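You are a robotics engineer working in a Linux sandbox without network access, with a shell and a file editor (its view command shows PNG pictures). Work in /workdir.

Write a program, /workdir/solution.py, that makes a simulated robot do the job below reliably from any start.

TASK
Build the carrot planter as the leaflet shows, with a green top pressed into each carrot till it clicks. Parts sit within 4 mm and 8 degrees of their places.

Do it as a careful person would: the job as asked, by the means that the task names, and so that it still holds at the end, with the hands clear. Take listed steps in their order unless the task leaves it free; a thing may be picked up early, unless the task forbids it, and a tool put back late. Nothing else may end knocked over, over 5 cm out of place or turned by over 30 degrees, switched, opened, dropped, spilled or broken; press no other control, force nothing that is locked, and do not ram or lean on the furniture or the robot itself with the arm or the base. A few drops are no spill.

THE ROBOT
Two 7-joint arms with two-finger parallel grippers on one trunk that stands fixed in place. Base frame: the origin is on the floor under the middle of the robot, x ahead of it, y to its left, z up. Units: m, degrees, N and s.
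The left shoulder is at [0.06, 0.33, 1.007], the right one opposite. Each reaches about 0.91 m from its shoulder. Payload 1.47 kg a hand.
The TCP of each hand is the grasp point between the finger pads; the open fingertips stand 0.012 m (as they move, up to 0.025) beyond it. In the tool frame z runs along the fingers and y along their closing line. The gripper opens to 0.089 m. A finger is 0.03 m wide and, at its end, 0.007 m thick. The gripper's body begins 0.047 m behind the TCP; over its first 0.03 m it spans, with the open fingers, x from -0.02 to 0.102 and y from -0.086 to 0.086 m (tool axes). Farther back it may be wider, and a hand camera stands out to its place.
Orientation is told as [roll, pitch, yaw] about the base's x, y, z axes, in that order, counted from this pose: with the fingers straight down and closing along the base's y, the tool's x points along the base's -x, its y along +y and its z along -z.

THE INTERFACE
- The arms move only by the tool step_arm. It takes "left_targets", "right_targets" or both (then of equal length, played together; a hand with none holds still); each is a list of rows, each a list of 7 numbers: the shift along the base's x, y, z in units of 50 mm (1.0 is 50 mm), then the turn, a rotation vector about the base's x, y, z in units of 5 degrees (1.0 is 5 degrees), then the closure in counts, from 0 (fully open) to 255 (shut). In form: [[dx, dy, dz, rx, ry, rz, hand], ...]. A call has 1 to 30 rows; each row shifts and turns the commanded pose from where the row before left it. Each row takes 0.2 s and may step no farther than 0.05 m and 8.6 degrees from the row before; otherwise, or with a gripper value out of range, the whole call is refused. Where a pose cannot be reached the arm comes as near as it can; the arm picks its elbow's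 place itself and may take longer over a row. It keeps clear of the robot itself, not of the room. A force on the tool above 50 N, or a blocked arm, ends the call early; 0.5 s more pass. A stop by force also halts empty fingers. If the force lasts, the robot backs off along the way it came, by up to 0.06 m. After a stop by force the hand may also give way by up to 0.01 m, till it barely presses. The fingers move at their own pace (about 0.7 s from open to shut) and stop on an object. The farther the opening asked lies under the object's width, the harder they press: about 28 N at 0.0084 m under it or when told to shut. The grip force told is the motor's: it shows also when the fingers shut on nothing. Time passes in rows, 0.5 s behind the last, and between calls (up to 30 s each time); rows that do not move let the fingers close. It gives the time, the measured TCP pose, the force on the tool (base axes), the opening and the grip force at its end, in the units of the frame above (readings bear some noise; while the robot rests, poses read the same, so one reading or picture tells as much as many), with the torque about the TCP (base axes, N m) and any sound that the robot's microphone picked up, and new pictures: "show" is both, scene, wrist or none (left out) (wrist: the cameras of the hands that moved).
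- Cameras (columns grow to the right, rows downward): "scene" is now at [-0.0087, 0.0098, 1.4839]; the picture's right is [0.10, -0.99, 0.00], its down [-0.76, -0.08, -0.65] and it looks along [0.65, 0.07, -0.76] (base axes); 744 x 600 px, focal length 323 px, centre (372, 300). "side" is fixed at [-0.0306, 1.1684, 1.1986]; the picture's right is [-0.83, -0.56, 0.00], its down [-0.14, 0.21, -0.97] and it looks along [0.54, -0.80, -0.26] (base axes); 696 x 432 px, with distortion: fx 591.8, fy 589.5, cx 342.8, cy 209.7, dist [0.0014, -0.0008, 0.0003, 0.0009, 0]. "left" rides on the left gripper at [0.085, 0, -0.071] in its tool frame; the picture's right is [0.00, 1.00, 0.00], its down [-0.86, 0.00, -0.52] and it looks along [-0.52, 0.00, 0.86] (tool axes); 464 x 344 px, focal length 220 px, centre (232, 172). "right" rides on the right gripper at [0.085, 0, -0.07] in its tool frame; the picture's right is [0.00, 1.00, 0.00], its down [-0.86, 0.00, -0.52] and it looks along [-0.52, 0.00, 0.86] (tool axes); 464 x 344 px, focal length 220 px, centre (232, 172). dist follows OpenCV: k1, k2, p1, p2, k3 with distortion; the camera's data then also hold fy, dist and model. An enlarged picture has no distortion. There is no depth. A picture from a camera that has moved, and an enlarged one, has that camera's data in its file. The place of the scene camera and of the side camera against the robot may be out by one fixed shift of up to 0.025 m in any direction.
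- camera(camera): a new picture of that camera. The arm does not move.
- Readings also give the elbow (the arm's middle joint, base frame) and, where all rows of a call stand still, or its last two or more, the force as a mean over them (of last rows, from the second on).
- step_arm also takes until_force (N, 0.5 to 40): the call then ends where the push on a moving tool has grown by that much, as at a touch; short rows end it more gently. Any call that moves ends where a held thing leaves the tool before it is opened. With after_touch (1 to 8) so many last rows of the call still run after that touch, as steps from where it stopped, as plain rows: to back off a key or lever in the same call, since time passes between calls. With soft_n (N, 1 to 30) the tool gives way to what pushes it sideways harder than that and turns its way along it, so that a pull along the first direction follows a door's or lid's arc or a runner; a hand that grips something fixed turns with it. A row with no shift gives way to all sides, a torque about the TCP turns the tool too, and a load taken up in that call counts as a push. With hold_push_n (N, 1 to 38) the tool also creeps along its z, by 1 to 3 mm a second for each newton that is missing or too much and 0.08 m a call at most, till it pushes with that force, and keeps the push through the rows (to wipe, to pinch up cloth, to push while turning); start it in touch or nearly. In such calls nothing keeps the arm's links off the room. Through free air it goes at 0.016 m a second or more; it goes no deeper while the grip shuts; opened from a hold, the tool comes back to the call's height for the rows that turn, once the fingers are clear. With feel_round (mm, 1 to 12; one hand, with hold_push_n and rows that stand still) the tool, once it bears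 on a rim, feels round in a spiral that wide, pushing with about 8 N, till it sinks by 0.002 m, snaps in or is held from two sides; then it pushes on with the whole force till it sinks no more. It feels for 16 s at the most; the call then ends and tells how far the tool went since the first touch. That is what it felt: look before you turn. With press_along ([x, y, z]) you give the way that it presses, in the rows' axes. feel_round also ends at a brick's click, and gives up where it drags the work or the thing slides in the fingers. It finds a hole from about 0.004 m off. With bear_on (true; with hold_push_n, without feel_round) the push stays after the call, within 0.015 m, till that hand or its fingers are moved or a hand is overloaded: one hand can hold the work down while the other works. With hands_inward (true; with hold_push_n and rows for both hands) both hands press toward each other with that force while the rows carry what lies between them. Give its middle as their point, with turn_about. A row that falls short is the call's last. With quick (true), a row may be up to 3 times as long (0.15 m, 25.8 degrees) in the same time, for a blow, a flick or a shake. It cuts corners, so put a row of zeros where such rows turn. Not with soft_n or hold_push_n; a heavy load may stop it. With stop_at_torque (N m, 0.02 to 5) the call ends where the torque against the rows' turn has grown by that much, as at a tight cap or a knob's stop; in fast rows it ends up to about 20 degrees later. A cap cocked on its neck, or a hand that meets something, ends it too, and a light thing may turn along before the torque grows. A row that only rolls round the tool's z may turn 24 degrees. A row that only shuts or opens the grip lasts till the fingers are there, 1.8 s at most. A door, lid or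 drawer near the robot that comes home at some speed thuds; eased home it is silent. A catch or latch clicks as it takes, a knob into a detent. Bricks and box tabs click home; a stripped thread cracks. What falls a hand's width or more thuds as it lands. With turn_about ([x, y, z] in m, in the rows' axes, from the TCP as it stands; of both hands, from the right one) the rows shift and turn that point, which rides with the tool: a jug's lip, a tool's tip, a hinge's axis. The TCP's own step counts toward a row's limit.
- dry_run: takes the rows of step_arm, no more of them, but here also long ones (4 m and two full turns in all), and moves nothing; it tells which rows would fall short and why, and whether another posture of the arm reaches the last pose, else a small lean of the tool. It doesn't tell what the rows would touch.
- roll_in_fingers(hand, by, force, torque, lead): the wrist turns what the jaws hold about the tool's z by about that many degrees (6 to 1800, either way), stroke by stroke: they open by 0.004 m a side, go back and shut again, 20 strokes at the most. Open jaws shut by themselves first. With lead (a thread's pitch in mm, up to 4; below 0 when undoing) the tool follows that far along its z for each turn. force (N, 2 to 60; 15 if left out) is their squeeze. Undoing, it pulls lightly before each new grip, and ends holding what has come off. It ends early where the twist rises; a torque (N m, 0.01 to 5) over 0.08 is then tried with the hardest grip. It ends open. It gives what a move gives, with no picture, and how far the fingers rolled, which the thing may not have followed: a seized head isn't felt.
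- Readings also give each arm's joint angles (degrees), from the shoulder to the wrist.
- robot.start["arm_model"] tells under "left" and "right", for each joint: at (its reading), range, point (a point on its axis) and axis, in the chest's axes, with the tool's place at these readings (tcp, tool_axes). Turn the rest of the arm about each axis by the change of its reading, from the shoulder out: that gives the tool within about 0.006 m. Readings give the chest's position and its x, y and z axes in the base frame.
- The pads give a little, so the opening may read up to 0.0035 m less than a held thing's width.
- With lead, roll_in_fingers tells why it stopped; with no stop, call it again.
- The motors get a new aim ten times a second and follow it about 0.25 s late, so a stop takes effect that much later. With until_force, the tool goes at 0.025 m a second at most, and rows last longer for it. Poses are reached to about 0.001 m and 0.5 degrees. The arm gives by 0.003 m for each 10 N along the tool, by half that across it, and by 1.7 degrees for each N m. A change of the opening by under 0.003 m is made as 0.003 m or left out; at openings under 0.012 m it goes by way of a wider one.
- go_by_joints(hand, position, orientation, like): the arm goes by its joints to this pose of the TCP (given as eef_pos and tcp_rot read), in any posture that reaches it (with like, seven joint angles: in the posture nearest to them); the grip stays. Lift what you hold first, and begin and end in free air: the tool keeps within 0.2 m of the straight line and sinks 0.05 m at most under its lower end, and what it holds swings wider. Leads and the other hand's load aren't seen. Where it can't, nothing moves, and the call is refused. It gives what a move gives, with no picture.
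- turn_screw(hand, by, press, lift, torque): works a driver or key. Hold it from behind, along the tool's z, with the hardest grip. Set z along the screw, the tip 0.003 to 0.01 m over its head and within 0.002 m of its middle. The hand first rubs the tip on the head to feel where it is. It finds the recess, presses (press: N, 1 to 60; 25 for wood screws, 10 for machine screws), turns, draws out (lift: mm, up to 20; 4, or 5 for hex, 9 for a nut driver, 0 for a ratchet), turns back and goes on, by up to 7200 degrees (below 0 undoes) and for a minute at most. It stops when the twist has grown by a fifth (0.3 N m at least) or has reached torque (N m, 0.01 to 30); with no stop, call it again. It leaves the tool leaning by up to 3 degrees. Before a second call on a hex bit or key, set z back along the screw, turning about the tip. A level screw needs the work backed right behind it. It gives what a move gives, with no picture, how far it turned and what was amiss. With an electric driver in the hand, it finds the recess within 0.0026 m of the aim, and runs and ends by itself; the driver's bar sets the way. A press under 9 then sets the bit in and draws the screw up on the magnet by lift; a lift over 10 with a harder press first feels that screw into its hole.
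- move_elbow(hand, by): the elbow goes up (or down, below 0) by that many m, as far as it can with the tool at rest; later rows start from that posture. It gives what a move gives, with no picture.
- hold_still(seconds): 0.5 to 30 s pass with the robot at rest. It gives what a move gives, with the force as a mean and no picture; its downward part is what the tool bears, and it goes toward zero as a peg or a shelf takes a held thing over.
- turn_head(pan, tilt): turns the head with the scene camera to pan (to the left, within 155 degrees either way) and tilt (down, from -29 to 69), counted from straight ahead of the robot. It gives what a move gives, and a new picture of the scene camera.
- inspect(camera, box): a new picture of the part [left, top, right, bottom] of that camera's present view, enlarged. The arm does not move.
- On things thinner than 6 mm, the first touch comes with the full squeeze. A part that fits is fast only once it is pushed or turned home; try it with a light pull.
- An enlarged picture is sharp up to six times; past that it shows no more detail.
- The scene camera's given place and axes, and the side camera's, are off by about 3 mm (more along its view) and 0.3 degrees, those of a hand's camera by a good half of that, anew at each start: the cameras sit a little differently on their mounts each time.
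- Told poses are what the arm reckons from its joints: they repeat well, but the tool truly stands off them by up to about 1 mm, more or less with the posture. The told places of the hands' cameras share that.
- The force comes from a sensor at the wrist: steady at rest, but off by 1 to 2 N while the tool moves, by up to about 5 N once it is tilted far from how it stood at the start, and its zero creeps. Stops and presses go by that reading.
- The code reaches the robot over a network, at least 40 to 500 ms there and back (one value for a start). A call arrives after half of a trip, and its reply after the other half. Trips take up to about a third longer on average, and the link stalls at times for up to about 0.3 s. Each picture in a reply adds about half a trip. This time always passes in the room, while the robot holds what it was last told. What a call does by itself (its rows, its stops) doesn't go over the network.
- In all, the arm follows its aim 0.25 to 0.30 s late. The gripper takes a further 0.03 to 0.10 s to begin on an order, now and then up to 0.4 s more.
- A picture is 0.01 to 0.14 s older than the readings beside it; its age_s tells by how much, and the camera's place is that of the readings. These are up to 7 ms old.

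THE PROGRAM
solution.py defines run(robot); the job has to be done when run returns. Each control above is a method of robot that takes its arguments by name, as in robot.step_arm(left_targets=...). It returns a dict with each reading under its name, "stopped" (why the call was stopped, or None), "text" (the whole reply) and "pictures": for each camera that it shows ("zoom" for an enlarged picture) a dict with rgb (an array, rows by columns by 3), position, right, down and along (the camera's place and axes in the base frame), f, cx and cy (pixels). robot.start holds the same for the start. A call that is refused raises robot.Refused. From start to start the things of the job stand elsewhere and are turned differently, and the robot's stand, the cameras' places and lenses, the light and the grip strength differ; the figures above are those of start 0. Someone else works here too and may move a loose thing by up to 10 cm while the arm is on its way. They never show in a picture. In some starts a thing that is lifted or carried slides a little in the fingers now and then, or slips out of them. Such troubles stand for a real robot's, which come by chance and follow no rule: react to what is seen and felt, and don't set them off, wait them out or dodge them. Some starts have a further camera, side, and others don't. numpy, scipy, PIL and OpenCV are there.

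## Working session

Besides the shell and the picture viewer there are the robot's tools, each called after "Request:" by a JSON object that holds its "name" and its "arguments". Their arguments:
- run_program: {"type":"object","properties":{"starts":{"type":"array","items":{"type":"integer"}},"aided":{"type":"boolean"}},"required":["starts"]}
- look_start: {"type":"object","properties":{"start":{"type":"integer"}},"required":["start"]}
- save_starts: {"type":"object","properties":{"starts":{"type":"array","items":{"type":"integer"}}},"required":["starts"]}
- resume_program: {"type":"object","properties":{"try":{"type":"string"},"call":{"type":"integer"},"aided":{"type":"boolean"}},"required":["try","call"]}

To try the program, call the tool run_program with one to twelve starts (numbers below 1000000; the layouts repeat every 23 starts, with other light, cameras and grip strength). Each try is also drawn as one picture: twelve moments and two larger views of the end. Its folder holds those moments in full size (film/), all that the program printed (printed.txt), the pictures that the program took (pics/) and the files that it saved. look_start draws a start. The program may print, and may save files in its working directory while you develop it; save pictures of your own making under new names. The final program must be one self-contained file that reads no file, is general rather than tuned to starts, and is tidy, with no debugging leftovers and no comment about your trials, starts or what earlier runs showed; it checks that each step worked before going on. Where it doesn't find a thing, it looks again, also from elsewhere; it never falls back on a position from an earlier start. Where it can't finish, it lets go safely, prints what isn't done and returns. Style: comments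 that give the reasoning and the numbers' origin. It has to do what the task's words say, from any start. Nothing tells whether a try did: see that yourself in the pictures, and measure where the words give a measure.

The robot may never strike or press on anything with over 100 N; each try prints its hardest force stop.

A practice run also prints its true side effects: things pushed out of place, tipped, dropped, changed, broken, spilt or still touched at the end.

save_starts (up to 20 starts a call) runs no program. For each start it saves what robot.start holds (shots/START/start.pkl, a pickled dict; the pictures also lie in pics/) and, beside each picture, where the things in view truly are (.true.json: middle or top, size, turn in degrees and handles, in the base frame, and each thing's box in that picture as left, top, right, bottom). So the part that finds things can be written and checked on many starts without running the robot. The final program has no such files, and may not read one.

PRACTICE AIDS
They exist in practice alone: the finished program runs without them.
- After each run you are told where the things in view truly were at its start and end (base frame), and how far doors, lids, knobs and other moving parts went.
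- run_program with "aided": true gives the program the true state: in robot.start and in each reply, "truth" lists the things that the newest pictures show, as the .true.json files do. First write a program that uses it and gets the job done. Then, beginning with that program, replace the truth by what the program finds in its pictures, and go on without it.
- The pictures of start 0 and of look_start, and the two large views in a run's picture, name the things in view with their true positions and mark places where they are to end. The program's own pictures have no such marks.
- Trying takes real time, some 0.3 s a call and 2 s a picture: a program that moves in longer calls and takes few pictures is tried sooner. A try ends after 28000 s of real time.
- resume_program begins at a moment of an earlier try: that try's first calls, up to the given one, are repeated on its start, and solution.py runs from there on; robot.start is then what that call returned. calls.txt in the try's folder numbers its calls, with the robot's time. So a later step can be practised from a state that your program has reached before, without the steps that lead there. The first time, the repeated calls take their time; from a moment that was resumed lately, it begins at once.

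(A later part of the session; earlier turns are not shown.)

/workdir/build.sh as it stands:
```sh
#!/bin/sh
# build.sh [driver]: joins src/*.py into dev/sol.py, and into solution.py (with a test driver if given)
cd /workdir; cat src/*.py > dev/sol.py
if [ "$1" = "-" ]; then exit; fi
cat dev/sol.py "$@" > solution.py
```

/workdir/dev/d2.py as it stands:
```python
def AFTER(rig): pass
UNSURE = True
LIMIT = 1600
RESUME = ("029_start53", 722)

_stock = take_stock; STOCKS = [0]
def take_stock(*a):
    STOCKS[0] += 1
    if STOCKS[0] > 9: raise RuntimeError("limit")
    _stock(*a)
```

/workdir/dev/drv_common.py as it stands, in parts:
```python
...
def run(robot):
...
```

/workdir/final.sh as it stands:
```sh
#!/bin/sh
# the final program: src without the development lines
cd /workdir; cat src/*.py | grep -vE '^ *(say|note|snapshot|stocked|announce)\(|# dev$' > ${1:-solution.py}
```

```bash
cd /workdir && grep -vE "push|seen 1v" runs/031_start53/printed.txt | cut -c1-200 | head -90
```

```text
750 SHOVE top [107. -93.  -2.] by [ 2. 61.  0.] t8 turn 23 c45 1194.5
  [756] seen 2v 49/56 top [117.3 -65.2  -0.6] tilt 93.2 share 0.97 moved [-0.3 -0.3 -0.3] [0.3 0.1 0.7] err [-0.42  0.31 -0.6 ] 93
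  [758] short by [-0.2  0.1 -0.3] [-0.4  0.1  0.1]
  [762] laid top [107.7 -55.3  -0.4] tilt 93.0 share 1.00 moved [0. 0. 0.] [0. 0. 0.] err [ 0.12  0.45 -0.26] 93
  [762]    off [37.   6.1]
762 SHOVE top [106. -85.  -2.] by [ -2. -59.   0.] t31 turn 24 c40 1235.7
  [767] seen 2v 49/56 top [107.8 -55.2  -0.6] tilt 93.2 share 0.98 moved [ 0.   0.1 -0.2] [ 0.2  0.6 -0.2] err [ 0.06  0.57 -0.54] 93
  [769] short by [ 0.3  0.8 -0.8] [ 1.1 -0.6 -0.1]
  [773] laid top [ 88.5 -89.9  -0.2] tilt 93.2 share 1.00 moved [0. 0. 0.] [0. 0. 0.] err [ 0.05  0.07 -0.22] 93
  [773]    off [5.8 2.6]
773 SHOVE top [  97. -119.   -2.] by [ 14. -46.   0.] t1 turn 17 c31 1277.2
  [778] seen 2v 52/63 top [ 88.2 -89.8  -0.2] tilt 93.2 share 0.98 moved [-0.3  0.1  0. ] [ 0.1 -0.2  0.3] err [-0.09  0.19 -0.22] 93
  [780] short by [ 0.5 -0.4 -0.2] [-0.1 -0.1  0.4]
  [784] laid top [  96.7 -122.8   -0.4] tilt 93.0 share 1.00 moved [0. 0. 0.] [0. 0. 0.] err [-0.06 -0.01 -0.28] 93
  [784]    off [3.8 6.9]
784 SHOVE top [ 100. -153.   -2.] by [30.  1.  0.] t35 turn 7 c19 1314.4
  [792] seen 2v 87/92 top [  96.4 -123.3   -0.7] tilt 92.8 share 0.76 moved [-0.3 -0.4 -0.3] [-0.2 -0.6  0.3] err [-0.21 -0.41 -0.5 ] 93
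  [794] short by [ 0.1  0.1 -0.2] [ 0.7 -0.6 -0.1]
  [798] laid top [  97.4 -123.1   -0.6] tilt 93.1 share 1.00 moved [0. 0. 0.] [0. 0. 0.] err [ 0.04 -0.34 -0.51] 93
  [798]    off [3.8 6.1]
798 SHOVE top [ 100. -153.   -2.] by [21. -3.  0.] t26 turn 4 c19 1353.4
  [805] seen 2v 75/85 top [  97.8 -122.6   -0.8] tilt 93.0 share 0.94 moved [ 0.4  0.5 -0.2] [-0.1 -0.1 -0.8] err [ 0.05  0.15 -0.67] 93
  [807] short by [-0.6  0.  -0.1] [ 0.7 -0.7  0. ]
  [811] laid top [  99.3 -122.7   -0.4] tilt 93.0 share 1.00 moved [0. 0. 0.] [0. 0. 0.] err [ 0.33 -0.02 -0.32] 93
  [811]    off [1.  1.4]
811 SHOVE top [ 101. -153.   -2.] by [ -5. -59.   0.] t33 turn 5 c24 1392.0
  [818] seen 2v 83/91 top [  98.7 -123.    -0.8] tilt 92.7 share 0.74 moved [-0.5 -0.4 -0.4] [-0.3 -0.8  0.3] err [-0.02 -0.37 -0.5 ] 93
  [820] short by [ 0.  -0.3 -0. ] [ 0.8 -0.8 -0.2]
  [824] laid top [ 109.7 -145.1   -0.6] tilt 92.9 share 1.00 moved [0. 0. 0.] [0. 0. 0.] err [-0.02 -0.12 -0.46] 93
  [824]    off [21.8  6.4]
824 SHOVE top [ 105. -175.   -2.] by [ -1. -61.   0.] t30 turn 8 c23 1429.9
  [828] seen 2v 71/94 top [ 110.  -145.    -0.5] tilt 93.2 share 0.81 moved [0.3 0.1 0.1] [ 0.2 -0.3 -0. ] err [ 0.3  -0.01 -0.48] 93
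  [830] short by [ 0.1  0.2 -0.3] [ 0.2 -0.8 -0.2]
  [834] laid top [ 113.5 -174.3   -0.4] tilt 93.0 share 1.00 moved [0. 0. 0.] [0. 0. 0.] err [-0.17  0.32 -0.35] 93
  [834]    off [ 6.2 17.1]
834 top [ 114. -204.   -2.] r w32 d3.5 o-11 tilt 3>90 az-30 slide 0 cost 13.9 1459.5
  [839] seen 2v 86/96 top [ 113.3 -174.5   -0.9] tilt 92.8 share 0.85 moved [-0.2 -0.1 -0.5] [-0.3  0.1 -0.1] err [-0.41  0.18 -0.75] 93
  [842] short by [ 0.3  0.4 -0. ] [-0.1  0.1  0.2] [0. 0. 0.]
  [843] gripped 31.5 32 [0.  0.  0.6]
  [844] lifted 31.5
  [853] in hand 3v 1 top [  0.8 104.  136.6] tilt 0.2 share 0.81 moved [-0.1 -0.   0.5] [ 0.2 -0.1 -0.1] err [-0.29  0.15  0.45] 1
  [853]    crown [ -0.4 104.  108.2] 0.73
  [857] in hand 3v 1 top [ -0.3 104.4 111.9] tilt 0.3 share 0.75 moved [-0.5 -0.2  0. ] [ 0.  -0.1 -0.2] err [-0.45 -0.48 -0.32] 1
  [857]    crown [ -0.8 103.9 108.1] 0.84
  [861] ENTER True [0. 0.] -4.47 0.3
  [862] down 1.6 0.0 [-0.9 -0.2  1.7]
  [867] seen 3v 38/115 top [ -0.5 103.9  99.5] tilt 0.3 share 0.87 moved [0.4 0.  1.4] [-0.2 -0.1 -0.2] err [-0.49  0.26  0.34] 0
  [867] press left 0.9 0.0
   TEXT 880 ['heard: snap']
  [886] seen 3v 60/94 top [ -0.5 103.9  98.4] tilt 0.3 share 0.94 moved [ 0.   0.  -1.1] [   0.4   -0.7 -150.1] err [-0.51  0.31  0.24] 0
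886 sign [ -32. -500.   -3.] r w72 d2.0 o-0 tilt 9>80 az-0 slide 0 cost 14.9 1529.7
  [893] seen 2v 38/84 sign [ -48.9 -561.7   -3.3] tilt 89.6 share 0.70 moved [ 0.3 -0.1  1.3] [-0.6 -0.1  0.1] err [-0.29 -0.24 -0.45] 90
  [896] short by [ 0.   0.6 -0. ] [-0.2  0.1  0.1] [0. 0. 0.]
  [897] gripped 72.0 72 [-0.5  0.3  0.6]
  [898] lifted 72.0
  [910] in hand 2v 1 sign [  -0.9 -147.4   67.2] tilt 0.6 share 0.73 moved [-0.3  0.8 -1.3] [ 0.1  0.3 -0.9] err [ 0.36  0.01 -1.73] 1
  [914] in hand 3v 1 sign [  -0.1 -147.3   43. ] tilt 0.4 share 0.79 moved [ 0.5 -0.5  0.1] [-0.2 -0.1  0.3] err [ 0.51  0.3  -0.85] 0
  [915] ENTER True [0. 0.] -3.46 -0.1
  [917] down -0.86 0.0 [-0.2 -0.5  0.4]
  [922] seen 3v 32/104 sign [   2.8 -146.3   15.9] tilt 1.6 share 0.87 moved [ 2.8  0.7 -0.1] [ 0.2 -1.6  0.7] err [0.73 0.68 0.03] 0
END 0
calls 930 real in calls 349 cpu 122
                                                                                                                                                                                                        
```

```bash
cd /workdir
sed -i 's/^RESUME = .*/RESUME = None/; s/^UNSURE = .*/UNSURE = False/' dev/d2.py && ./final.sh && python -c "
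import time; t=time.time(); import solution; print(time.time()-t)"; wc solution.py
```

```text
0.8317406177520752
  2129  14501 111687 solution.py
```

Request:
{"name": "run_program", "arguments": {"starts": [52,74]}}

```text
start 52: the program ran to its end; ended at 1066 s after 737 calls; force stops 0; side effects: none; picture: runs/032_start52/film.png
truly, at the start (base frame, m): long side panel middle [0.509, 0.0, 0.775], turned -83.0 degrees; short end panel middle [0.441, 0.243, 0.775], turned -83.0 degrees; long side panel middle [0.464, -0.006, 0.775], turned -83.0 degrees; short end panel middle [0.432, 0.322, 0.775], turned -83.0 degrees; soil board middle [0.4, -0.014, 0.764], turned -83.0 degrees; wooden carrot middle [0.364, 0.359, 0.76], turned -64.0 degrees; wooden carrot middle [0.536, 0.523, 0.752], turned 53.0 degrees; wooden carrot middle [0.491, 0.245, 0.76], turned 34.0 degrees; wooden carrot middle [0.417, 0.168, 0.76], turned -149.0 degrees; wooden carrot middle [0.368, 0.161, 0.76], turned -127.0 degrees; garden sign middle [0.681, -0.272, 0.811], turned -83.0 degrees; carrot top middle [0.642, -0.288, 0.754], turned -9.0 degrees; carrot top middle [0.645, -0.235, 0.754], turned -65.0 degrees; carrot top middle [0.734, -0.218, 0.748], turned 59.0 degrees; carrot top middle [0.525, -0.276, 0.78], turned -83.0 degrees; carrot top middle [0.705, -0.345, 0.754], turned 45.0 degrees
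truly, at the end (base frame, m): long side panel middle [0.625, 0.034, 0.791], turned -83.0 degrees; short end panel middle [0.584, 0.153, 0.791], turned -173.0 degrees; long side panel middle [0.573, 0.028, 0.791], turned -83.0 degrees; short end panel middle [0.613, -0.092, 0.791], turned -173.0 degrees; soil board middle [0.599, 0.03, 0.822], turned -83.0 degrees; wooden carrot middle [0.594, 0.072, 0.806], turned 94.0 degrees; wooden carrot middle [0.604, -0.011, 0.806], turned -77.0 degrees; wooden carrot middle [0.588, 0.113, 0.806], turned 44.0 degrees; wooden carrot middle [0.609, -0.053, 0.806], turned 179.0 degrees; wooden carrot middle [0.599, 0.03, 0.806], turned 80.0 degrees; garden sign middle [0.618, -0.136, 0.827], turned -83.0 degrees; carrot top middle [0.588, 0.113, 0.876], turned 97.0 degrees; carrot top middle [0.594, 0.072, 0.876], turned 97.0 degrees; carrot top middle [0.598, 0.03, 0.876], turned 97.0 degrees; carrot top middle [0.604, -0.011, 0.876], turned -83.0 degrees; carrot top middle [0.609, -0.053, 0.876], turned 97.0 degrees
The planter is built.

start 74: the program ran to its end; ended at 1449 s after 868 calls; force stops 0; side effects: none; picture: runs/032_start74/film.png
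truly, at the start (base frame, m): long side panel middle [0.563, 0.07, 0.775], turned -95.0 degrees; short end panel middle [0.551, 0.322, 0.775], turned -95.0 degrees; long side panel middle [0.517, 0.074, 0.775], turned -95.0 degrees; short end panel middle [0.556, 0.415, 0.78], turned -95.0 degrees; soil board middle [0.454, 0.079, 0.764], turned -95.0 degrees; wooden carrot middle [0.519, 0.354, 0.766], turned -71.0 degrees; wooden carrot middle [0.643, 0.488, 0.757], turned 167.0 degrees; wooden carrot middle [0.614, 0.348, 0.76], turned -18.0 degrees; wooden carrot middle [0.829, 0.357, 0.752], turned 130.0 degrees; wooden carrot middle [0.458, 0.347, 0.76], turned -72.0 degrees; garden sign middle [0.674, -0.231, 0.811], turned -95.0 degrees; carrot top middle [0.62, -0.316, 0.754], turned 120.0 degrees; carrot top middle [0.717, -0.205, 0.752], turned -100.0 degrees; carrot top middle [0.629, -0.181, 0.754], turned -18.0 degrees; carrot top middle [0.628, -0.236, 0.754], turned -25.0 degrees; carrot top middle [0.718, -0.296, 0.751], turned 33.0 degrees
truly, at the end (base frame, m): long side panel middle [0.682, 0.079, 0.791], turned -95.0 degrees; short end panel middle [0.646, -0.042, 0.791], turned -5.0 degrees; long side panel middle [0.631, 0.084, 0.791], turned -95.0 degrees; short end panel middle [0.668, 0.204, 0.791], turned 175.0 degrees; soil board middle [0.657, 0.081, 0.822], turned -95.0 degrees; wooden carrot middle [0.649, -0.002, 0.806], turned -114.0 degrees; wooden carrot middle [0.656, 0.081, 0.806], turned 63.0 degrees; wooden carrot middle [0.664, 0.165, 0.806], turned -61.0 degrees; wooden carrot middle [0.66, 0.123, 0.806], turned -39.0 degrees; wooden carrot middle [0.653, 0.039, 0.806], turned 179.0 degrees; garden sign middle [0.642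, -0.084, 0.827], turned -95.0 degrees; carrot top middle [0.649, -0.003, 0.876], turned 85.0 degrees; carrot top middle [0.656, 0.081, 0.876], turned 85.0 degrees; carrot top middle [0.66, 0.123, 0.876], turned 85.0 degrees; carrot top middle [0.664, 0.165, 0.876], turned 85.0 degrees; carrot top middle [0.653, 0.039, 0.876], turned 85.0 degrees
Setback: the carrot has left the fingers
The planter is built.
```

View /workdir/runs/032_start74/film.png

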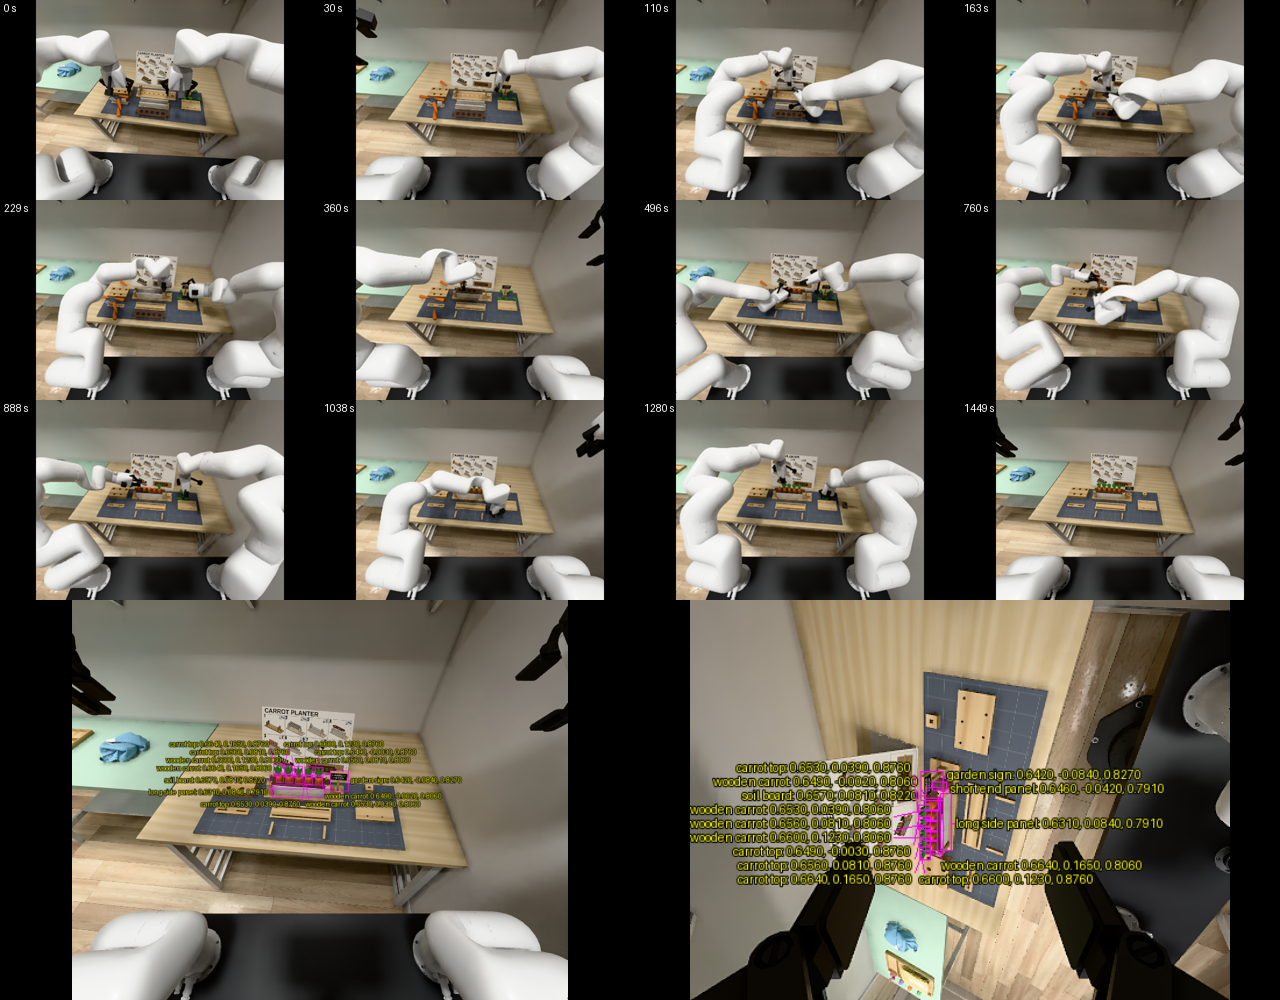

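```bash
cd /workdir; ls runs/032_start74 runs/032_start74/film; head -5 runs/032_start74/calls.txt | cut -c1-300; grep -c . runs/032_start74/calls.txt; grep -n -i "snap\|click\|thud" runs/032_start74/calls.txt | cut -c1-200; du -sh runs; df -h . | tail -1
```

```text
runs/032_start74:
calls.txt
film
film.png
pics
printed.txt
solution.py

runs/032_start74/film:
00_0s.png
01_30s.png
02_110s.png
03_163s.png
04_229s.png
05_360s.png
06_496s.png
07_760s.png
08_888s.png
09_1038s.png
10_1280s.png
11_1449s.png
1 1.2 s turn_head
2 2.0 s camera
3 2.5 s camera
4 4.3 s go_by_joints
5 6.1 s go_by_joints
867
5.1G	runs
/dev/vda        252G  6.6G   75G   9% /
```

```bash
cd /workdir && cp solution.py dev/final_032.py && ./build.sh dev/drv_common.py dev/d2.py && tail -12 solution.py
```

```text
        save()
        print(" " * 1990)
def AFTER(rig): pass
UNSURE = False
LIMIT = 1600
RESUME = None

_stock = take_stock; STOCKS = [0]
def take_stock(*a):
    STOCKS[0] += 1
    if STOCKS[0] > 9: raise RuntimeError("limit")
    _stock(*a)
```

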